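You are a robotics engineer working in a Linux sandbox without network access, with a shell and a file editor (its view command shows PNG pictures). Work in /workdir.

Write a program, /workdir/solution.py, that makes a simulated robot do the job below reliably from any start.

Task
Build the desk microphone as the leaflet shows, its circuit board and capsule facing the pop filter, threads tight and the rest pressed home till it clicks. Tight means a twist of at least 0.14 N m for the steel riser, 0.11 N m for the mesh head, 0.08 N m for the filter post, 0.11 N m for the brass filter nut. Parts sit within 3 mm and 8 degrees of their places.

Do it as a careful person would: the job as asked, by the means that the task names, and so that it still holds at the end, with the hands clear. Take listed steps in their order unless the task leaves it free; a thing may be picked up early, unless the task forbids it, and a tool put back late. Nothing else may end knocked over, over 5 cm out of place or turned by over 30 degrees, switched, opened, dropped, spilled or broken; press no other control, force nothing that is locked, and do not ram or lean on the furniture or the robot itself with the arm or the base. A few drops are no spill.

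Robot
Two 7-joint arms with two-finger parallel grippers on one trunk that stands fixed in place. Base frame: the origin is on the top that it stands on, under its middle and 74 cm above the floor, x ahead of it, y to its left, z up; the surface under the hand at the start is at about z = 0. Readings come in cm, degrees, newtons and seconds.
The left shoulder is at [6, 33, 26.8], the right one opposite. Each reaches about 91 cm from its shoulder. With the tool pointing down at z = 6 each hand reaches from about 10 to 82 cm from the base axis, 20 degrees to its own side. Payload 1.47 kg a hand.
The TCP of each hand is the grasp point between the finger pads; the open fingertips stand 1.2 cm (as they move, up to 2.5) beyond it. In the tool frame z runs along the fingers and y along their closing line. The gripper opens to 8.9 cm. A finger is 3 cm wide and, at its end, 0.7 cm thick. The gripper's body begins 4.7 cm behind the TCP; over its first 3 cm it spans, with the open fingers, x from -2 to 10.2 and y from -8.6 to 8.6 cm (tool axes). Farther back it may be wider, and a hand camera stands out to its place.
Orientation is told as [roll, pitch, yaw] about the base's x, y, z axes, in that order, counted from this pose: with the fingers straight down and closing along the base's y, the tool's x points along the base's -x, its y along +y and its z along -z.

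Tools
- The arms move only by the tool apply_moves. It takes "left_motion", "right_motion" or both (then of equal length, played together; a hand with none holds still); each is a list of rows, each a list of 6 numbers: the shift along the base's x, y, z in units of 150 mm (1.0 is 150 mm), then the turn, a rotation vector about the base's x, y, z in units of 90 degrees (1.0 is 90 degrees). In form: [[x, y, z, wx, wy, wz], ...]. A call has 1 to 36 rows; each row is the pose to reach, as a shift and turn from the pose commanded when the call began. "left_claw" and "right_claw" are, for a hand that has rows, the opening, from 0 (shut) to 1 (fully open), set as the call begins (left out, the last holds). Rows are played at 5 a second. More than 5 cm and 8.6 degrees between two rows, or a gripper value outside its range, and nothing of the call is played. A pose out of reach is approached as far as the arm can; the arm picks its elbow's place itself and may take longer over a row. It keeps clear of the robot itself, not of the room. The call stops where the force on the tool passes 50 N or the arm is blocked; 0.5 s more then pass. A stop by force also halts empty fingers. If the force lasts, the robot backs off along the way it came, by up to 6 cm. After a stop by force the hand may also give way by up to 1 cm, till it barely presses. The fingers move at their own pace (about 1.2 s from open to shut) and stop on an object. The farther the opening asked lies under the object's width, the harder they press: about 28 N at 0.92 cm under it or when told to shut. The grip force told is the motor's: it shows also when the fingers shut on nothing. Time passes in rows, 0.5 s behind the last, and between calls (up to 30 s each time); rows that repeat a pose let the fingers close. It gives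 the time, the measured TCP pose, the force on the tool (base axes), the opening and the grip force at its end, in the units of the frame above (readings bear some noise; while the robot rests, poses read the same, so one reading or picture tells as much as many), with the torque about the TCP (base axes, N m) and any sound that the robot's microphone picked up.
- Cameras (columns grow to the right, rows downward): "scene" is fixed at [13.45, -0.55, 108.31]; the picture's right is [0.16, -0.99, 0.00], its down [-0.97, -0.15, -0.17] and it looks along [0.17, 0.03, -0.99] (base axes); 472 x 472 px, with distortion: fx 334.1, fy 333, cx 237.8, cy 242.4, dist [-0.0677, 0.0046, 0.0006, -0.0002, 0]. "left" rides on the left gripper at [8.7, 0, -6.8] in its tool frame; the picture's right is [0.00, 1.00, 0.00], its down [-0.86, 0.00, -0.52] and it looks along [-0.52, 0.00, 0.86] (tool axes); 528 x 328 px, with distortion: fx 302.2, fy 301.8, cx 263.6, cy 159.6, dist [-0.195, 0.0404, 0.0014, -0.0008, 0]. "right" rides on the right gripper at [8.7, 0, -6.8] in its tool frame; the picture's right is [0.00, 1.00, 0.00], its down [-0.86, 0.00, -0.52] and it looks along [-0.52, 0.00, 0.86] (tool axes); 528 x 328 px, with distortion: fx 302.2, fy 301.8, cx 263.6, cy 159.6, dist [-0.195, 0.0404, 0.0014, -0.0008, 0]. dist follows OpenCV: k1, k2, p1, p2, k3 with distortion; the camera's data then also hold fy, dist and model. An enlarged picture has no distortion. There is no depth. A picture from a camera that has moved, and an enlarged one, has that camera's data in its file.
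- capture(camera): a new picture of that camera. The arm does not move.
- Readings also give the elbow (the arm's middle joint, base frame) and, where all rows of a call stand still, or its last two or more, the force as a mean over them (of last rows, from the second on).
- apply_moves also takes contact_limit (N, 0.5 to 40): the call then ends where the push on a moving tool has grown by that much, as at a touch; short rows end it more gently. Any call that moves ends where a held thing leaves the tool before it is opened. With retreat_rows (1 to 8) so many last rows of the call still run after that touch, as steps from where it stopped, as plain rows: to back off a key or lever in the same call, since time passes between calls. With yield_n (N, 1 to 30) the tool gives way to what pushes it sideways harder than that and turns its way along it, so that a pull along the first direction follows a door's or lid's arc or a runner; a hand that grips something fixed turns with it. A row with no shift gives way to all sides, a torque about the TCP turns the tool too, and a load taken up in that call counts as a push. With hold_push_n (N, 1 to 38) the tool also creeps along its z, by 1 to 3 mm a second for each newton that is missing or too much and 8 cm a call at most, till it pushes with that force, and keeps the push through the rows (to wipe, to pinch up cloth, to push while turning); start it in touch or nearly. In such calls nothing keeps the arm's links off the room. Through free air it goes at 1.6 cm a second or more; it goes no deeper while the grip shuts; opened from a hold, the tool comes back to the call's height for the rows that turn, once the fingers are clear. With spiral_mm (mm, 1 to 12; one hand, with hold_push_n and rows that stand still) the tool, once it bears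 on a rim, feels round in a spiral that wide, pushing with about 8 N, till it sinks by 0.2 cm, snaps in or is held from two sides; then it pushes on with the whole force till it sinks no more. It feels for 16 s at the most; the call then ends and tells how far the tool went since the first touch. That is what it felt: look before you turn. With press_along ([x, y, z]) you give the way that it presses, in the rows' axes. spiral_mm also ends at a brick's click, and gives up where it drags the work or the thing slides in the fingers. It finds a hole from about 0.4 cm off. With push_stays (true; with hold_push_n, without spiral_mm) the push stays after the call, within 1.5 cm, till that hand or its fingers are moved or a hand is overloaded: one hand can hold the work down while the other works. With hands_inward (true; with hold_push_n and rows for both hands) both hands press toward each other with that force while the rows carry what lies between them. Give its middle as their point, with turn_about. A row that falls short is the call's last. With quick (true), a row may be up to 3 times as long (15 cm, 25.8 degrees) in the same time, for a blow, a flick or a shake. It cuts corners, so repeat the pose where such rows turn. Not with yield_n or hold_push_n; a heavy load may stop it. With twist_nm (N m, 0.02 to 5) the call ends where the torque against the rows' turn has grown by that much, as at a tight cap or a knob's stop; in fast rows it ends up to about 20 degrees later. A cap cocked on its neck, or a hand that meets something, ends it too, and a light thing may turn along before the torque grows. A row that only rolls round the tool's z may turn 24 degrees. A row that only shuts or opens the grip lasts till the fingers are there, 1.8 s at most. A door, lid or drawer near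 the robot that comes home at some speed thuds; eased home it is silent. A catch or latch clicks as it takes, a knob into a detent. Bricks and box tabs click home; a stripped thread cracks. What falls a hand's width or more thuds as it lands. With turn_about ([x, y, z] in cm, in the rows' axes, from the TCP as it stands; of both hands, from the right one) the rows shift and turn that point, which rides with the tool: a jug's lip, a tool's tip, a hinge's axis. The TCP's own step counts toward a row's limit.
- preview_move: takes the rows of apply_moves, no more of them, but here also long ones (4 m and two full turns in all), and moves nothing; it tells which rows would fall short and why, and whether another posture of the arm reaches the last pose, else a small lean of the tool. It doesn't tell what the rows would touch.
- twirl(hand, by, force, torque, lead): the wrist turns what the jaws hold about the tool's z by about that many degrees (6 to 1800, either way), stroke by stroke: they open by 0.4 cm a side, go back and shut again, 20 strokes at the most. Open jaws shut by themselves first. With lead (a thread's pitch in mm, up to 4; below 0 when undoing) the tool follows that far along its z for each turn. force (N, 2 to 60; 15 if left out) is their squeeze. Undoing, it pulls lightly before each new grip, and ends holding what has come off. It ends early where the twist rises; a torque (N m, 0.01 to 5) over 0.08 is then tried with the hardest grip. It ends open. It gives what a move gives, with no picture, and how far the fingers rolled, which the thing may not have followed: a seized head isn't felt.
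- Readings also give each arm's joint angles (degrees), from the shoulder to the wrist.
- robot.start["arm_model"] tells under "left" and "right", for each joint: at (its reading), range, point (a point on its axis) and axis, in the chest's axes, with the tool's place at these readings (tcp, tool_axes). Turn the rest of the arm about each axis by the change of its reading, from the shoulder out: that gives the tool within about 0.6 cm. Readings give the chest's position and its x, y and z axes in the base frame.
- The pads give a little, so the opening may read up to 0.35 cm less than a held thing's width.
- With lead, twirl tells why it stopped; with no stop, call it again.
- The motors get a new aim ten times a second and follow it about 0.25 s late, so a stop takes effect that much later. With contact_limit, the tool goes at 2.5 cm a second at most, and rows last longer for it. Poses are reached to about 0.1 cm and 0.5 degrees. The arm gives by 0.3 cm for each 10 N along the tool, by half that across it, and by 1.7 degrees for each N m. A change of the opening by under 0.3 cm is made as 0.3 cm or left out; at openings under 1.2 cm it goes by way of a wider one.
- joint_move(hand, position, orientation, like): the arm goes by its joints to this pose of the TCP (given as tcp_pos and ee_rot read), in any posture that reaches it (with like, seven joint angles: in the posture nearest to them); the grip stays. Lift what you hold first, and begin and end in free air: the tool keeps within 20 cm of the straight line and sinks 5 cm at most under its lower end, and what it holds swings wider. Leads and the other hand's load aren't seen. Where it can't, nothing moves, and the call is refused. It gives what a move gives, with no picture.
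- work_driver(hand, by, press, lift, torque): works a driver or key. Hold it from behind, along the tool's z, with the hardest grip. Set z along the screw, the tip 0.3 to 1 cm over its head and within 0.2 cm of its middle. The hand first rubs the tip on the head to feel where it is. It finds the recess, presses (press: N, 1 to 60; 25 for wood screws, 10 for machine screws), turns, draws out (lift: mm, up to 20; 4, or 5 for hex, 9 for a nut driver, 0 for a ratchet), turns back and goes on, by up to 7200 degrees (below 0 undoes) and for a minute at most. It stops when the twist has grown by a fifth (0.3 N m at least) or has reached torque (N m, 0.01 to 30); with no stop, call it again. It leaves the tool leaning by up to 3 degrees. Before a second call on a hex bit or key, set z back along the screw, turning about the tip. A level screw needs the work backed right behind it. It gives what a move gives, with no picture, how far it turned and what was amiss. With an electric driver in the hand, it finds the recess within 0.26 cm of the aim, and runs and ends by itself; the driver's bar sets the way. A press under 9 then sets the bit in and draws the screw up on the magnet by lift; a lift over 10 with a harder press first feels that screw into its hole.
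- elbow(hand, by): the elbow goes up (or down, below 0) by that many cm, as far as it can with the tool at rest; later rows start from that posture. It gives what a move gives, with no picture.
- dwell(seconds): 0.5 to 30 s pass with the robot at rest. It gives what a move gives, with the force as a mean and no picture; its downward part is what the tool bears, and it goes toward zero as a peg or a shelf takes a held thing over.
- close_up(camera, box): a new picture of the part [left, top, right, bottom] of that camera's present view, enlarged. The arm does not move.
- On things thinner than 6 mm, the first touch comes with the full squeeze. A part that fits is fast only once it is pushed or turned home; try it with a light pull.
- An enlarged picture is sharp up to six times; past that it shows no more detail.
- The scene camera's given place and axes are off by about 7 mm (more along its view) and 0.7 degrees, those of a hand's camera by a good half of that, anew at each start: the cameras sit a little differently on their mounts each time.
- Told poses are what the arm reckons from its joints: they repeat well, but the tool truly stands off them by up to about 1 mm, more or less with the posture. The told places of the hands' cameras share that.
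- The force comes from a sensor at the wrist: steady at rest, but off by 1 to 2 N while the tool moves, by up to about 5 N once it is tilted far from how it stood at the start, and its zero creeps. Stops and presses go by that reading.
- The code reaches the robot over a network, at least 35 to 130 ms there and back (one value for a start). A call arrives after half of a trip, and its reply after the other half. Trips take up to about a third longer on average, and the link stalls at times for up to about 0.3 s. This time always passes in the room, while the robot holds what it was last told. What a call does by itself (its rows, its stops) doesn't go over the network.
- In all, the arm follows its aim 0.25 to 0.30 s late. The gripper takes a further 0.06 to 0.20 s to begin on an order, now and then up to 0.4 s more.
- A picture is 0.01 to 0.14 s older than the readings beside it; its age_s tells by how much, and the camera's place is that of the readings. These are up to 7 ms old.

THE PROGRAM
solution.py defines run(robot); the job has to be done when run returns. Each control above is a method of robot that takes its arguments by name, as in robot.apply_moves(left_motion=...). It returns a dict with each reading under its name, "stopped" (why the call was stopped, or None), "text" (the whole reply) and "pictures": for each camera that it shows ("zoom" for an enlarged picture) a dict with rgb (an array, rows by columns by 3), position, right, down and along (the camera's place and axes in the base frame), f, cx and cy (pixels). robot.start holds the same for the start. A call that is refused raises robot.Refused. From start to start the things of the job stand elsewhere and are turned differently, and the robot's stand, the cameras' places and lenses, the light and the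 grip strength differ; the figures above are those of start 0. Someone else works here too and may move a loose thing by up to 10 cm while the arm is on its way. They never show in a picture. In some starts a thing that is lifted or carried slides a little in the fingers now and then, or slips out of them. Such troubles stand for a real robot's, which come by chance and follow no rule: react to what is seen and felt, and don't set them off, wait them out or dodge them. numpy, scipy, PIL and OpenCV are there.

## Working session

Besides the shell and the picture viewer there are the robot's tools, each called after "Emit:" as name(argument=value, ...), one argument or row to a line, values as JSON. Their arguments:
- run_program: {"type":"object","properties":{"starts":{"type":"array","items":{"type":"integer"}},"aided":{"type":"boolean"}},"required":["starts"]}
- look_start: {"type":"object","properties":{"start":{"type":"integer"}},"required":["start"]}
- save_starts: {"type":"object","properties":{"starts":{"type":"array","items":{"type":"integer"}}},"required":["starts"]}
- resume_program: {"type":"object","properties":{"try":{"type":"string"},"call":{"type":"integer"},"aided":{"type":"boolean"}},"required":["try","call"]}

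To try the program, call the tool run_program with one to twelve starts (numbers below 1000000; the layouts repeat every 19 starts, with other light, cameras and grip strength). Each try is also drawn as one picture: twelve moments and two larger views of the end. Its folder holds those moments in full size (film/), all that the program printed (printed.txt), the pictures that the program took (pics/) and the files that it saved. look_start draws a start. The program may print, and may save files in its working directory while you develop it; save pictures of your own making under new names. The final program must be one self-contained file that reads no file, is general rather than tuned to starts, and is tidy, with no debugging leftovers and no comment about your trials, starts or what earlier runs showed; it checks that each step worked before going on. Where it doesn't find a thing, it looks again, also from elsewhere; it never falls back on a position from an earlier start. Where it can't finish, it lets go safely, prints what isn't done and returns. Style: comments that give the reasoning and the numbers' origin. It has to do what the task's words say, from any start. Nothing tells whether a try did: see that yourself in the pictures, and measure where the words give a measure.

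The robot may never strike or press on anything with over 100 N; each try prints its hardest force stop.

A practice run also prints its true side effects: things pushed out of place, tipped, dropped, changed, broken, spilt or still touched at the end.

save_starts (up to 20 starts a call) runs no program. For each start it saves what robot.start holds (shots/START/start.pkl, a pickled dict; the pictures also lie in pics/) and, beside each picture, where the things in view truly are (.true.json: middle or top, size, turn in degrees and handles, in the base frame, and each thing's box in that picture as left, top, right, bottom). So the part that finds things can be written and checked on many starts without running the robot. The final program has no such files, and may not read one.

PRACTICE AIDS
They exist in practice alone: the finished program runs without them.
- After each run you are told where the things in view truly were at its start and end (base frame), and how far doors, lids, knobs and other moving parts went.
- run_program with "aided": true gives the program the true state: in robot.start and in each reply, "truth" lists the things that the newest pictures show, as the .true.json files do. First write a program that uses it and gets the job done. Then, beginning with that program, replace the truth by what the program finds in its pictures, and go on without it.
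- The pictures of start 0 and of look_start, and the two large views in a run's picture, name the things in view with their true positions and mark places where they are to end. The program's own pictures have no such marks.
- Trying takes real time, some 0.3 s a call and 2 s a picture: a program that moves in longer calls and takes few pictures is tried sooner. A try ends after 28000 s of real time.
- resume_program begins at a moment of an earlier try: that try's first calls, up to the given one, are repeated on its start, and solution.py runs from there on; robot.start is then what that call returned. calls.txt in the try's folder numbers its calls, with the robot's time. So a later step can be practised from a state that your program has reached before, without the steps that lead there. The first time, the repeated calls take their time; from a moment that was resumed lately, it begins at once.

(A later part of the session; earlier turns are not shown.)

```bash
cd /workdir && sed -n 135,215p runs/056_start237/log.txt | cut -c1-260; cat spy.py | head -80
```

```text
[511 883s]    confirm ring True 5 1.41 [ 0.05 -0.08  0.  ] tilt 0.0/0
[514 890s]    taken w 4.15 [ 0.06 -0.1   0.  ] tilt 0.1/0
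[517 896s]    foot 0.57 [ 0.14 -0.03  0.1 ] tilt 0.2/0 yaw 0.4
[518 896s]    held 0.65 [ 0.12 -0.03  0.01] tilt 0.1/0 -> [ 0.05 -0.03  0.01] tilt 0.1/0
[519 896s]    target 0.54 [ 0.13 -0.02  0.05]
[525 912s]    inserted True in 4 calls; z 0.00 [-0.02 -0.04  0.03] tilt 0.0/0
[529 915s]    seated ring -0.0
[529 915s]    BUILT ring [-0.02 -0.08 -0.08] tilt 0.2/0
[529 915s] TAKE head right next_grips at [ 28.3 -47.7   3. ] yaw -227 lean 35 w 4.06/5.86
[540 932s]    confirm head True 4 0.98 [ 0.05 -0.09  0.07] tilt 90.0/90
[543 940s]    taken w 4.09 [ 0.08 -0.09  0.03] tilt 89.9/90
[552 962s]    put down ['[ 0.1   0.1  -0.05] tilt 0.0/0[ 35. -45.   3.]']
[552 962s] TAKE head right next_grips at [ 35.  -45.    4.9] yaw -203 lean 0 w 4.00/5.80
[562 973s]    confirm head True 4 1.08 [ 0.01 -0.03  0.05] tilt 0.0/0
[565 980s]    taken w 4.03 [ 0.14 -0.04  0.02] tilt 0.1/0
[568 988s]    foot 0.55 [-0.02  0.11  0.1 ] tilt 0.1/0 yaw 0.7
[569 988s]    held 0.45 [ 0.08  0.06 -0.04] tilt 0.2/0 -> [ 0.05  0.08 -0.04] tilt 0.6/0
[570 988s]    target 0.53 [-0.03  0.17  0.05]
[575 1002s]    inserted True in 3 calls; z -0.01 [-0.01  0.08 -0.04] tilt 0.5/0
[581 1020s] ## Setback: the right arm didn't get to where it was sent.
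[590 1036s]    foot 0.35 [ 0.08 -0.04  0.1 ] tilt 0.1/0 yaw -0.3
[591 1036s]    seated head -0.0
[594 1043s]    ON SEAT head True [15.2, -13.7, 18.2]
[627 1109s]    turned head 813 twist 0.230
[628 1111s]    BUILT head [ 0.04 -0.   -0.03] tilt 0.1/0
[628 1111s] TAKE post right next_grips at [ 42.  -24.9  12.4] yaw -170 lean 0 w 1.35/3.15
[639 1127s]    confirm post True 3 1.21 [0.11 0.07 0.  ] tilt 0.0/0
[642 1133s]    taken w 1.4 [0.13 0.02 0.01] tilt 0.1/0
[645 1138s]    foot 0.71 [-0.21  0.01  0.1 ] tilt 0.1/0 yaw 0.6
[646 1138s]    held 0.50 [0.04 0.09 0.02] tilt 0.3/0 -> [-0.01  0.08  0.03] tilt 0.4/0
[647 1138s]    target 0.53 [-0.16  0.07  0.05]
[652 1148s]    inserted True in 3 calls; z -0.06 [-0.04  0.08  0.01] tilt 0.1/0
[698 1234s]    turned post 1097 twist 0.180
[699 1236s]    BUILT post [-0.19 -0.04 -0.05] tilt 0.1/0
[699 1236s] TAKE filter right shifting_grips at [ 23.9 -35.1   5.7] yaw -165 lean 20 w 0.60/2.40
[709 1246s]    confirm filter True 2 1.34 [-0.04  0.01  0.06] tilt 0.0/0 yaw -0.1
[712 1253s]    taken w 0.53 [-0.04 -0.02  0.07] tilt 0.0/0 yaw -0.1
[720 1272s]    put down ['[ 0.   -0.1  -0.04] tilt 0.0/0 yaw -0.1[ 32. -39.   4.]']
[720 1272s] TAKE filter right next_grips at [ 32.1 -39.9   6.3] yaw -84 lean 0 w 0.56/2.36
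[728 1278s]    identify [ 35. -38.] None
[731 1281s]    confirm filter True 2 1.35 [-0.09 -0.03  0.05] tilt 0.1/0 yaw 0.1
[734 1287s]    taken w 0.56 [-0.1   0.01  0.09] tilt 0.2/0 yaw 0.1
[737 1294s]    foot 0.56 [-0.03 -0.04  0.11] tilt 0.0/0 yaw 0.4
[738 1294s]    held 0.60 [-0.08 -0.03  0.07] tilt 0.2/1 yaw -0.2 -> [-0.13  0.01  0.07] tilt 1.0/1 yaw -0.2
[740 1298s]    held 0.59 [-0.17  0.04  0.11] tilt 0.5/1 yaw 0.3 -> [-0.2   0.06  0.16] tilt 0.5/1 yaw 0.3
[741 1298s]    target 0.32 [ 0.02 -0.03  0.06]
[746 1309s]    inserted True in 3 calls; z 0.05 [-0.18  0.09  0.15] tilt 0.2/1 yaw 0.3
[750 1313s]    seated filter 0.3
[750 1313s]    BUILT filter [0.17 0.49 0.55] tilt 0.0/11 yaw -0.6
[750 1313s] TAKE nut left next_grips at [ 30.5 -18.2   3. ] yaw -230 lean 0 w 2.00/3.80
[759 1327s]    confirm foot True 1 0.97 [0.02 0.01 0.11] tilt 0.1/0 yaw 0.4
[762 1332s]    confirm nut True 1 1.30 [ 0.05 -0.03 -0.  ] tilt 0.0/0
[765 1339s]    taken w 2.05 [ 0.06 -0.04 -0.02] tilt 0.0/0
[768 1345s]    foot 0.41 [ 0.   -0.01  0.11] tilt 0.1/0 yaw 0.3
[769 1345s]    held 0.52 [ 0.08 -0.05  0.04] tilt 0.2/0 -> [ 0.02 -0.03  0.05] tilt 0.3/0
[770 1345s]    target 0.31 [-0.04 -0.    0.06]
[775 1354s]    inserted True in 3 calls; z -0.01 [0.05 0.   0.01] tilt 0.0/0
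[837 1452s]    MOVES filter [23.0, -14.2, 17.1] -> [22.6, -14.1, 17.1] tilt 10 build_in/make_fast/run_down
[916 1582s]    foot 0.38 [0.   0.03 0.11] tilt 0.1/0 yaw 0.4
[917 1582s]    seated filter -13.8
[917 1582s]    filter_error -13.8 (-14.0, 1)
[921 1590s]    MOVES filter [22.4, -13.4, 17.6] -> [23.2, -13.7, 17.7] tilt 1 build_in/make_fast/square_filter
[947 1631s]    foot 0.44 [0.01 0.03 0.11] tilt 0.2/0 yaw 0.4
[948 1631s]    seated filter 0.2
[948 1631s]    filter_error 0.2 (1.0, 0)
[965 1656s]    turned nut 2195 twist 0.160
[968 1659s]    foot 0.43 [0.02 0.02 0.11] tilt 0.2/0 yaw 0.3
[969 1659s]    seated filter 0.1
[969 1659s]    filter_error 0.1 (1.0, 0)
[969 1659s]    BUILT nut [ 0.01 -0.05 -0.08] tilt 0.2/0
[972 1666s] FINAL riser [-0.1  0.1 -0. ] t0; mount [-0.1  0.1  0. ] t0; frame [-0.1  0.1  0. ] t0 y-5; board [-0.1  0.1  0. ] t0 y-5; sleeve [-0.1  0.1  0. ] t0; deck [-0.1  0.1  0. ] t0; capsule [-0.1  0.1  0. ] t0 y-4; ring [-0.1  0.1  0. ] t0; head [-0.1  0
[972 1666s] END real 1489 s cpu 104 s 184 views


# ---------------- development only ----------------
import pickle, sys, time, traceback, os, builtins
np.set_printoptions(precision=2, suppress=True, linewidth=200)
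class S: truth = {}; n = 0; t = 0; views = []; bench = None; stack = []; seen = {}
def log(*a):
    with open('log.txt', 'a') as f: builtins.print(f'[{S.n} {S.t:.0f}s]', *a, file=f)
def detail(*a):
    with open('detail.txt', 'a') as f: builtins.print(f'[{S.n} {S.t:.0f}s]', *a, file=f)
def print(*a):
    log('##', *a); detail('##', *a)
def _name(t):
    return t['name'].split()[-1]
class Spy:
    def __init__(self, robot):
        self.r, self.start, self.Refused = robot, robot.start, robot.Refused
    def __getattr__(self, name):
        f = getattr(self.r, name)
        def g(**k):
            S.n += 1
            try: r = f(**k)
            except self.Refused as e:
                detail(name, 'REFUSED', e); raise
            S.t = r.get('time_s', S.t)
            if r.get('truth'):
                S.truth = {_name(t): t for t in r['truth']}
                for n, t in S.truth.items():
                    old = S.seen.get(n); S.seen[n] = t
                    busy = S.bench and (n == getattr(S, 'part', None) and any(x in S.stack for x in ('build_in', 'put_down', 'resume_on_seat')))
                    if old and 'centre' in t and not busy and np.linalg.norm(np.subtract(t['centre'], old['centre'])) > 0.35:
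                        log('   MOVES', n, old['centre'], '->', t['centre'], 'tilt', t.get('tilt'), '/'.join(S.stack))
            if name in ('apply_moves', 'joint_move', 'dwell'):
                side = k.get('hand') or ('left' if 'left_motion' in k else 'right' if 'right_motion' in k else S.side); S.side = side
                opts = {a: (round(b, 2) if isinstance(b, float) else b) for a, b in k.items() if not a.endswith('motion') and a not in ('position', 'orientation', 'like', 'hand')}
                t = S.truth.get(getattr(S, 'part', None), {})
                heard = [l for l in r['text'].split('\n') if l.startswith('heard')]
                detail(S.stack[-1:] and S.stack[-1], name[0], side[0], len(k.get(side + '_motion', [])), opts, np.array(r[side + '_tcp_pos']), np.array(r[side + '_ee_rot']).round(1),
                       'F', np.array(r[side + '_contact_force']).round(1), 'tz', r[side + '_torque'][2], 'w', r[side + '_width'], '|', t.get('centre'), t.get('yaw'), t.get('tilt'), (r['stopped'] or '')[:70], *heard, *([f"pf {[(S.truth[n]['yaw'], S.truth[n]['tilt']) for n in ('post', 'filter') if n in S.truth]}"] if getattr(S, 'part', None) == 'nut' else []))
                if heard and 'snap' not in heard[0]: log('   HEARD', *heard, '/'.join(S.stack))
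                if r['stopped'] and not ({'contact_limit', 'twist_nm', 'spiral_mm'} & set(k)): log('   STOP', r['stopped'][:120], '/'.join(S.stack))
            if name == 'preview_move' and 'fall short' in r['text']: detail('preview', r['text'][-200:])
            return r
        return g
def err(part, T, R=None):
    t = S.truth.get(part.name)
    if t is None or T is None: return 'no truth'
    d = part.centre(T) - t['centre']
    if R is not None: d = d @ R
    s = f"{d} tilt {angle_between(T[:3, 2], Z):.1f}/{t.get('tilt', 0)}"
    if part.name in ROLLS and t.get('tilt', 0) < 20: s += f" yaw {wrap(heading(T[:3, 0]) - t['yaw'], PERIOD.get(part.name, 360)):.1f}"
    return s
def spy_on(owner, name, before=None, after=None):
    f = globals()[name] if owner is None else getattr(owner, name)
    def g(*a, **k):
        S.stack.append(name)
        try:
            pre = before(*a) if before else None
            r = f(*a, **k)
            if after: after(r, pre, *a)
            return r
        finally: S.stack.pop()
    if owner is None: globals()[name] = g
    else: setattr(owner, name, g)
_view = Hand.view
def view(self, points=None, margin=1.0):
    v = _view(self, points, margin); b = S.bench
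    S.views.append(dict(n=S.n, tag='/'.join(S.stack), side=self.side, jpg=cv2.imencode('.png', v.rgb)[1], f=v.focal, c=v.centre, dist=v.dist, T=self.T, mount=self.mount, cast=self.cast, opening=self.opening, q=self.q,
                        truth=S.truth, part=getattr(S, 'part', None), load=self.load and (self.load.part.name, *self.load[1:]), poses={p.name: p.T for p in [b.foot] + b.loose}, seats={p.name: s for p, s in b.seats.items()}))
    return v
Hand.view = view
def _take(bench, plan):
    S.part = plan.part.name
    log('TAKE', plan.part.name, plan.hand.side, plan.grips.__name__, 'at', plan.grip.T[:3, 3].round(1), 'yaw %.0f lean %.0f' % (yaw_of(plan.grip.T), angle_between(plan.grip.T[:3, 2], -Z)), 'w %.2f/%.2f' % (plan.grip.width, plan.opening))
spy_on(None, 'take', _take, lambda r, pre, b, p: log('   taken w', p.hand.opening, err(p.part, p.hand.T @ p.hand.load.G, p.hand.T[:3, :3])))
spy_on(Bench, 'confirm', None, lambda r, pre, b, h, p, riv: log('   confirm', p.name, r, len(riv), '%.2f' % p.merit, err(p, p.T, h.T[:3, :3])))
spy_on(Bench, 'identify', None, lambda r, pre, b, h, parts, o, at, *a: None if len(a) > 1 else log('   identify', at.round(0)[:2], r and f'{r.name} {r.merit:.2f} {err(r, r.T)}'))
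spy_on(Hand, 'calibrate', None, lambda r, pre, h: log('   calibrate', h.side, r, (inv(TOLD_MOUNT) @ h.mount)[:3, 3], rotvec(inv(TOLD_MOUNT) @ h.mount), h.cast))
spy_on(None, 'measure_foot', None, lambda r, pre, b, h: log('   foot %.2f' % r, err(b.foot, b.foot.T, h.T[:3, :3])))
spy_on(None, 'measure_held', lambda h, *a: err(h.load.part, h.T @ h.load.G, h.T[:3, :3]), lambda r, pre, h, *a: log('   held %.2f' % r, pre, '->', err(h.load.part, h.T @ h.load.G, h.T[:3, :3])))
```

```bash
cd /workdir && cat src/m_build.py
```

```text
# ======================================================================================
# Building a part in.
# ======================================================================================
def measure_foot(bench, hand):
    """Measures the foot anew, with what is built on it: it may have been moved, or have turned with a thread."""
    view, foot = hand.view(), bench.foot
    sure = len(foot.solids) - sum(len(part.solids) for part in bench.seats if part.name == 'filter')    # that may be askew
    sight = edges_of(foot.solids[:sure], view, placed(foot.solids[sure:], foot.T))
    T = settle(sight, foot.T, (X, Y), 1.5, Z, 6)
    T, support = fit_edges([sight], T, freedom([0.5 * X, 0.5 * Y], [3 * Z]))
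    if support < 0.18:      # a true fit has 0.3 or more
        hand.rise(HIGH + 4 - hand.height)
        before = foot.T
        foot.lose()
        bench.look(hand)
        foot.T = before if foot.T is None else foot.T       # enough to keep clear of it till the hand is empty
        raise Moved("the foot isn't where it was")
    foot.T = T
    return support


def measure_held(hand, within=np.inf):
    """Measures how the part sits in the fingers, or just its stretch within so many cm of its axis.
    They fix it along y, but it can slide and swivel between them."""
    part, held = hand.load.part, hand.T @ hand.load.G
    view = hand.view(apply(held, part.corners[np.hypot(*part.corners.T[:2]) < within]), 1.3)
    view.blocked[:] = False
    held = hand.T @ hand.load.G
    sight = edges_of(part.solids, view, placed(finger_solids(hand.opening)[::4], hand.T))
    x, y, z = hand.T[:3, :3].T
    depth = part.height + (held[2, 3] - hand.height) + tip_reach(hand.opening)      # of its top between the fingers
    slide, swivel = (np.clip(depth - 0.3, 0.1, 3.6), 10) if within == np.inf else (0.1, 0)      # a stretch shows neither
    fits = []
    for slid, (reach, swing) in product(np.arange(0, slide, 0.35), ((0.8, swivel), (0.25, 0))):
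        T = settle(sight, shifted(held, slid * z), (x, 0.25 / reach * y), reach, y, swing)
        shifts = [0.3 * x, 0.1 * y, (0.2 if slid or not swivel else 0.05) * z]
        T, support = fit_edges([sight], T, freedom(shifts, [0.3 * swivel * y], lever=(T - hand.T)[:3, 3] @ x * x))
        # A shift along the line of sight hardly shows, so the fit that needs the least change is preferred.
        fits.append((support - 0.05 * bool(slid) - 0.5 * abs((part.centre(T) - part.centre(held)) @ x), support, T))
    _, support, T = max(fits, key=lambda fit: fit[0])
    if support < 0.2:       # a true fit has 0.33 or more
        raise Setback(f"the {part.name} doesn't sit in the fingers as it should")
    hand.load = hand.load._replace(G=inv(hand.T) @ T)
    return support


def measure_target(bench, hand, step):
    """Measures the top of what the part goes onto, and returns the foot's pose that goes with it."""
    foot = bench.foot
    target = [solid for solid in foot.solids[1:] if np.linalg.norm(solid.place[:2, 3] - step.xy) < 1
              and apply(solid.place, solid.corners())[:, 2].max() > step.rim - 5.6]
    if hand.load.part.name == 'nut':
        del target[1:]      # only the post: the filter droops till the nut holds it
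    others = placed([solid for solid in foot.solids if solid not in target], foot.T)
    corners = np.vstack([apply(foot.T @ solid.place, solid.corners()) for solid in target])
    sight = edges_of(target, hand.view(corners[corners[:, 2] > step.rim - 5.6], 1.0), others)
    T = settle(sight, foot.T, (X, Y), 0.6)
    return fit_edges([sight], T, freedom([0.3 * X, 0.3 * Y], [2 * Z] * (hand.load.part.name == 'board')))


def measure_seated(bench, hand, part, turns=(0,), droop=0):
    """Looks for a part on its seat, turned by one of these angles. Returns by how much it is, or None if it isn't there."""
    foot, step = bench.foot, STEPS[part.name]
    height = step.home if part in bench.seats else step.sits
    seats = [foot.T @ pose([*step.xy, height], rot(Z, turn) @ rot(X, droop)) for turn in turns]
    view = hand.view(np.vstack([apply(T, part.corners) for T in seats]), 0.8)
    sight = edges_of(part.solids, view, placed(foot.solids, foot.T))
    unsure = freedom([0.2 * X, 0.2 * Y, 0.02 * droop * Z], [2 * Z * (part.name in ROLLS)], turn=0.5 + 0.1 * droop)
    fits = [fit_edges([sight], settle(sight, T, (X, Y), 0.4, Z, 3 * (len(turns) > 1)), unsure) for T in seats]
    T, support = max(fits, key=lambda fit: fit[1])
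    return wrap(heading(T[:3, 0]) - bench.foot_yaw()) * (part.name in ROLLS) if support > 0.2 else None


def measure_loose(bench, hand, part):
    """As measure_seated, for a part that only lies there. The filter droops till the nut holds it."""
    return measure_seated(bench, hand, part, range(-20, 21, 5) if part.name in ROLLS else (0,), 11 * (part.name == 'filter'))


def aim(bench, hand, step, goal):
    """Brings the held part right over its seat, and tells whether it got there without touching anything."""
    spin = inv(bench.foot.T @ pose([*step.xy, step.home])) @ goal[1] @ hand.load.G

    def hover(foot, back=0.0):
        T = foot @ pose([*step.xy, step.rim + 0.8], spin[:3, :3]) @ pose(-back * Y)
        T = pose(T[:3, 3], align(T[:3, 2], Z) @ T[:3, :3]) @ inv(hand.load.G)
        return not hand.follow(way(hand.T, T, 0.5) + [T], contact_limit=5)

    measure_foot(bench, hand)
    measure_held(hand)
    if hand.load.part.name == 'filter':     # its arm hides the stud; drawn back, it shows the hole right beside it
        if not hover(bench.foot.T, 1.7):
            return False
        measure_held(hand, 2.0)
    T, support = measure_target(bench, hand, step)
    return hover(T if support > 0.15 else bench.foot.T)


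def insert(hand, step, zero):
    """Lowers the part till it sits, and tells whether it does. Where it stops short, it is pushed
    lightly, and then felt round with. Its height is known to about 0.1 cm."""
    def short():
        return (hand.T @ hand.load.G)[2, 3] - step.sits

    over, is_filter = hand.T, hand.load.part.name == 'filter'
    # The deck's rim is only 0.27 cm over its seat. The filter's long arm makes 0.4 cm of a slight swivel in the jaws.
    allowed = 0.7 if is_filter else min(0.25, 0.4 * (step.rim - step.sits))
    for k in range(7):
        if not hand.rise(-short() - 0.6, step=0.15, contact_limit=3):
            return False        # there is nothing under it
        before = short()
        hand.push(4.5)
        stuck = short() > max(allowed, before - 0.2)
        if stuck and is_filter:     # the spiral's 8 N would swivel it
            hand.follow(through(hand.T, over, shifted(over, 0.18 * level(yaw_of(over) + 120 * k + 60 * (k > 2)))))
            continue
        if stuck:
            hand.push(8, spiral_mm=3)
            allowed = 0.5 if 'two sides' in hand.stopped else 0.25      # it may have slid in the fingers unseen
        if short() < allowed:
            hand.ease(zero, (1, 1, 0))
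            return short() > -0.5 and np.linalg.norm((hand.T - over)[:2, 3]) < 0.6      # else it is beside its seat
        hand.ease(zero)
    return False


def press(hand, zero):
    """Presses the part till it clicks, which takes about 20 N, and tells whether it did. The arm's give turns up to
    half of a push sideways, which would cock the part; so each small step also gives way to the force from the side."""
    for _ in range(30):
        push = hand.force - zero
        if 'snap' in hand.sounds or push[2] > 34:
            break
        hand.nudge(push * GIVE * [1, 1, 0] - 0.15 * Z)
    for share in (0.4, 0.6, 1.0):
        hand.ease(zero, (1, 1, share))
    return 'snap' in hand.sounds


def snap_in(hand, zero):
    """Presses the held part home. One that is cocked drops straight when it is let go, and is then pressed again."""
    load, hand.load, level_grip = hand.load, None, hand.T
    clicked = press(hand, zero)
    if not clicked and load.part.name != 'capsule':     # which could topple off its stud
        hand.jaws(load.width + 0.8)
        hand.go(level_grip)
        hand.jaws(0)
        if abs(hand.opening - load.width) > 0.4:
            load.part.lose(hand.T[:3, 3])
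            let_go(hand, load, 1.6)
            raise Setback(f'the {load.part.name} has sprung off its seat')
        clicked = press(hand, zero)
    hand.load = load._replace(width=hand.opening)
    return clicked


def seat(bench, hand, goal):
    """Sets the held part onto its seat, and presses it home if it has a catch."""
    part = hand.load.part
    for _ in range(3):
        aimed = aim(bench, hand, STEPS[part.name], goal)
        hand.rest_a_moment()
        over, zero, hand.sounds = hand.T, hand.force, ''
        if aimed and insert(hand, STEPS[part.name], zero) and (part.name not in SNAPS or snap_in(hand, zero)):
            return hand.ease(zero)
        hand.follow(way(hand.T, over, 0.5) + through(over, at_height(over, goal[0][2, 3]), goal[0]))
    raise Setback(f"the {part.name} doesn't go in")


class Wrench:
    """The hand at work on a thread: it turns the part through a window of yaws, lets go, and turns back."""

    def __init__(self, hand, window):
        self.hand, self.window, self.part, self.width = hand, window, hand.load.part, hand.load.width
        self.step, self.thread = STEPS[self.part.name], THREADS[self.part.name]
        self.axis, self.first = (hand.T @ hand.load.G)[:3, 3], yaw_of(hand.T)
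        self.total, self.slack = 0.0, 0.0       # degrees turned; the twist that is read with the jaws open
        self.taken_at = 0.0                     # where in the window the jaws were shut; None while they are open
        hand.load = None

    def used(self):
        """How far through the window the hand has come."""
        return wrap(self.first - yaw_of(self.hand.T) - self.window / 2) + self.window / 2

    def rolled(self, T, by, pace):
        """The poses that turn T clockwise about the thread's axis, by up to pace degrees a row."""
        centred = np.linalg.norm((T[:3, 3] - self.axis)[:2]) < 0.2      # only a row that merely rolls may be long
        count = int(np.ceil(abs(by) / (pace if centred else min(pace, 8))))
        return [turned(T, rot(Z, -by * (k + 1) / count), self.axis) for k in range(count)]

    def roll(self, by, pace, **options):
        """Returns whether a limit among the options ended the turn."""
        hand, poses = self.hand, self.rolled(self.hand.T, by, pace)
        stopped = hand.follow(poses + poses[-1:], **options)
        strain = (hand.T - poses[-1])[:3, 3] * [1, 1, 0]
        if not stopped and np.linalg.norm(strain) > 0.2:        # the thread has held the hand back: its axis lies elsewhere
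            hand.nudge(strain)
            if abs(by) > 50:
                self.axis[:2] += np.linalg.solve((np.eye(3) - rot(Z, -by))[:2, :2], strain[:2])
        return stopped

    def release(self):
        if self.taken_at is not None:
            self.total, self.taken_at = self.total + self.used() - self.taken_at, None
            self.hand.jaws(self.width + 1.0)

    def regrip(self, at=0.0):
        """Takes hold anew, so far into the window."""
        hand, step = self.hand, self.step
        self.release()
        if hand.opening > self.width + 1.3:
            hand.jaws(self.width + 1.0)
        height = step.sits - (step.sits - step.home) * np.clip(self.total / self.thread.turn, 0, 1)
        centred = pose([*self.axis[:2], height + step.tips + tip_reach(self.width)], tool_axes(yaw_of(hand.T)))
        poses = way(hand.T, centred, 1.0) + self.rolled(centred, at - self.used(), 22)
        hand.follow(poses + poses[-1:] * 3)
        force, self.slack = hand.force, hand.torque[2]
        hand.jaws(0)
        self.taken_at = self.used()
        if abs(hand.opening - self.width) > 0.4:
            self.release()
            raise Setback(f'the {self.part.name} has fallen off its thread')
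        self.axis[:2] += ((hand.force - force) * GIVE)[:2]      # the jaws have found the true axis

    def run_down(self, until):
        """Turns till the thread seats, and tells whether it does before so many degrees have been turned in all.
        A stop comes some 0.3 s late, so the first stroke and those near the seat are slow."""
        while self.total < until - 5:
            stroke = min(self.window - self.used(), until - self.total)
            fast = 0 < self.total < 0.85 * self.thread.turn - stroke
            if self.roll(stroke, 20 if fast else 6, hold_push_n=3, twist_nm=0.15 if fast else 0.05) \
                    and self.draw_up(0.05, 20) > 0.04:
                return True
            self.regrip()
        return False

    def draw_up(self, goal, limit):
        """Turns in small steps, by limit at most, till the thread bears this twist; returns the most that it bore.
        The twist is read at rest, since a turning thread gives short peaks that are far higher."""
        self.regrip()
        twist = most = 0.0
        while twist < goal and limit > 0:
            by = np.clip((goal + 0.01 - twist) / self.thread.rate, 1, 4)
            if self.used() + by > self.window + 2:
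                self.regrip()
            self.hand.nudge(yaw=-by)
            twist, limit = self.hand.torque[2] - self.slack, limit - by
            most = max(most, twist)
        return most

    def back_off(self, by):
        while by > 5:
            stroke = min(by, self.window)
            self.regrip(stroke)
            self.roll(-stroke, 8)
            by -= stroke

    def tighten(self):
        """Runs the thread down and draws it up; returns the twist that it bore."""
        twist = self.draw_up(self.thread.goal, 60) if self.run_down(1.6 * self.thread.turn) else 0.0
        self.release()
        return twist

    def lift_off(self, by):
        self.release()
        self.hand.rise(self.part.height - self.step.tips + by, step=1.0)


def filter_error(bench, hand):
    """By how many degrees the filter is turned from its place, going by a picture from over the nut."""
    hand.jaws(7.2)
    measure_foot(bench, hand)
    error = measure_seated(bench, hand, next(part for part in bench.seats if part.name == 'filter'), range(-35, 21, 5))
    if error is None:
        raise GiveUp("the filter can't be made out under its nut")
    return error


def square_filter(bench, hand, error, goal):
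    """Turns the filter to the goal (degrees off its place), by shutting the jaws on its disc there.
    The open jaws take in a disc that is 15 degrees off; one that is farther off is pushed along."""
    over_nut, things = hand.T, bench.things(hand, [part for part in bench.seats if part.name == 'filter'])
    for half in sorted((90, -90), key=lambda half: abs(wrap(bench.foot_yaw() + half - yaw_of(over_nut)))):
        first, last = (bench.foot.T @ pose([*POST_XY, 0], rot(Z, turn)) @ pose([0, -5.0, 20.7], tool_axes(half))
                       for turn in (error - np.clip(error - goal, -15, 15), goal))
        poses = through(over_nut, at_height(first, hand.height), first, last)
        if is_clear([over_nut] + poses, hand_shape(6.0), things, -0.5) and hand.can_follow(poses):
            hand.jaws(6.0)
            if not hand.follow(poses, contact_limit=6):
                hand.jaws(0)
                hand.rest_a_moment()
                hand.jaws(3.0)
            return hand.follow(through(hand.T, at_height(hand.T, over_nut[2, 3]), over_nut))
    return None


def fasten_filter(bench, wrench):
    """The nut drags the filter round as it comes down, so that is squared a third of a turn before the nut seats.
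    It can't be done later: a nut that has been drawn up would undo the post's thread and not its own."""
    hand, thread = wrench.hand, wrench.thread
    seated = wrench.run_down(thread.turn - 120)
    for tries_left in (3, 2, 1, 0):
        wrench.lift_off(6)
        error = filter_error(bench, hand)
        if not tries_left or (seated and abs(error - 0.5) < 2.2):
            break
        if seated:
            wrench.back_off(120)
            wrench.lift_off(6)
        square_filter(bench, hand, error, 1.2)      # the nut takes about that much back
        wrench.regrip()
        seated = wrench.run_down(1.6 * thread.turn)
    wrench.regrip()
    twist = wrench.tighten()
    wrench.lift_off(6)
    error = filter_error(bench, hand)
    if error < -3:      # the nut has drawn the post further in, which can spare 8 degrees and still be tight
        square_filter(bench, hand, error, min(error + 8, -1))
        error = filter_error(bench, hand)
    if abs(error) > 4.4:        # which puts its middle 3 mm off
        print(f'Not done: the filter stands {error:.0f} degrees askew.')
    return twist


def screw_in(bench, hand, goal):
    load = hand.load
    wrench = Wrench(hand, SPIN * (len(goal) - 2))
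    twist = fasten_filter(bench, wrench) if load.part.name == 'nut' else wrench.tighten()
    if load.part.name != 'nut':
        wrench.lift_off(1)
    if twist < wrench.thread.tight + 0.01:
        raise Setback(f"the {load.part.name} hasn't got tight")


def make_fast(bench, hand, goal):
    """Finishes with a part that is held on its seat."""
    part = hand.load.part
    part.lose(hand.T[:3, 3])        # unless it proves to be built in
    if part.name in THREADS:
        screw_in(bench, hand, goal)
    else:
        let_go(hand, hand.load, 1.0)
        turn = 0 if part.name in SNAPS else measure_loose(bench, hand, part)
        if turn is None or (abs(turn) > 8 and part.name == 'board'):        # the filter is squared with the nut
            raise Setback(f"the {part.name} hasn't stayed on its seat")
    bench.built_in(part)


def build_in(bench, hand):
    goal = carry(bench, hand, seat_goals)
    seat(bench, hand, goal)
    make_fast(bench, hand, goal)


def go_over_seat(bench, part):
    """Brings an empty hand over a part's seat. Returns the hand and its way to build the part in, if there is one."""
    step = STEPS[part.name]
    for hand in sorted(bench.hands, key=lambda hand: hand.strain(bench.foot.T[:3, 3])):
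        things = bench.things(hand)
        for goal, q in islice(seat_postures(bench, hand, part), 12):
            eye = shifted(goal[1], Z * (step.rim - step.home + part.height - step.tips + 1))    # it may sit on the rim
            q = traced(hand.chain, q, way(goal[0], eye), things)
            higher = q is not None and next(ways_up(hand.chain, q, eye, hand_shape(step.width + 1.0), things), None)
            if higher:
                bench.ready(hand)
                hand.jump(higher[0][-1], higher[1])
                descent = higher[0][-2::-1] + [eye, eye]
                if hand.can_follow(descent + goal[1:]):
                    hand.follow(descent, step.width + 1.0)
                    return hand, goal
    return None, None


def take_on_seat(bench, hand, part):
    """Takes hold of a part if it is seen and felt on its seat, and tells whether it is."""
    measure_foot(bench, hand)
    step, eye, hold, turn = STEPS[part.name], hand.T, hold_of(part.name), measure_loose(bench, hand, part)
    if turn is None:
        return False
    T = min((bench.foot.T @ pose([*step.xy, step.sits], rot(Z, turn)) @ spin for spin in part.spins()),
            key=lambda T: apart(T @ hold, eye)[1])
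    hand.go(at_height(T @ hold, hand.height))
    if not hand.go(T @ hold, step=0.5, contact_limit=5) or alike(hand.T, T @ hold, 0.3, 3):
        hand.jaws(0)
    if abs(hand.opening - step.width) > 0.3:
        hand.jaws(step.width + 1.0)
        hand.go(at_height(hand.T, eye[2, 3]), step=1.0)
        return False
    part.T, hand.load = T, Load(part, inv(hold), hand.opening, T[:3, :3])
    return True


def resume_on_seat(bench, part):
    """A part that got away over its seat may be on it, and is then built in from there. Returns whether it was."""
    if bench.foot.T is None or part.last_seen is None or \
            np.linalg.norm(apply(inv(bench.foot.T), part.last_seen)[:2] - STEPS[part.name].xy) > 7:
        return False
    hand, goal = go_over_seat(bench, part)
    if not hand or not take_on_seat(bench, hand, part):
        return False
    zero = hand.force
    if hand.rise(1.0, step=0.12, contact_limit=5):      # it has caught already; the foot weighs over twice that
        hand.ease(zero)
    else:
        hand.rise(goal[0][2, 3] - hand.height, step=0.5)
        hand.go(goal[0])
        seat(bench, hand, goal)
    make_fast(bench, hand, goal)
    return True
```

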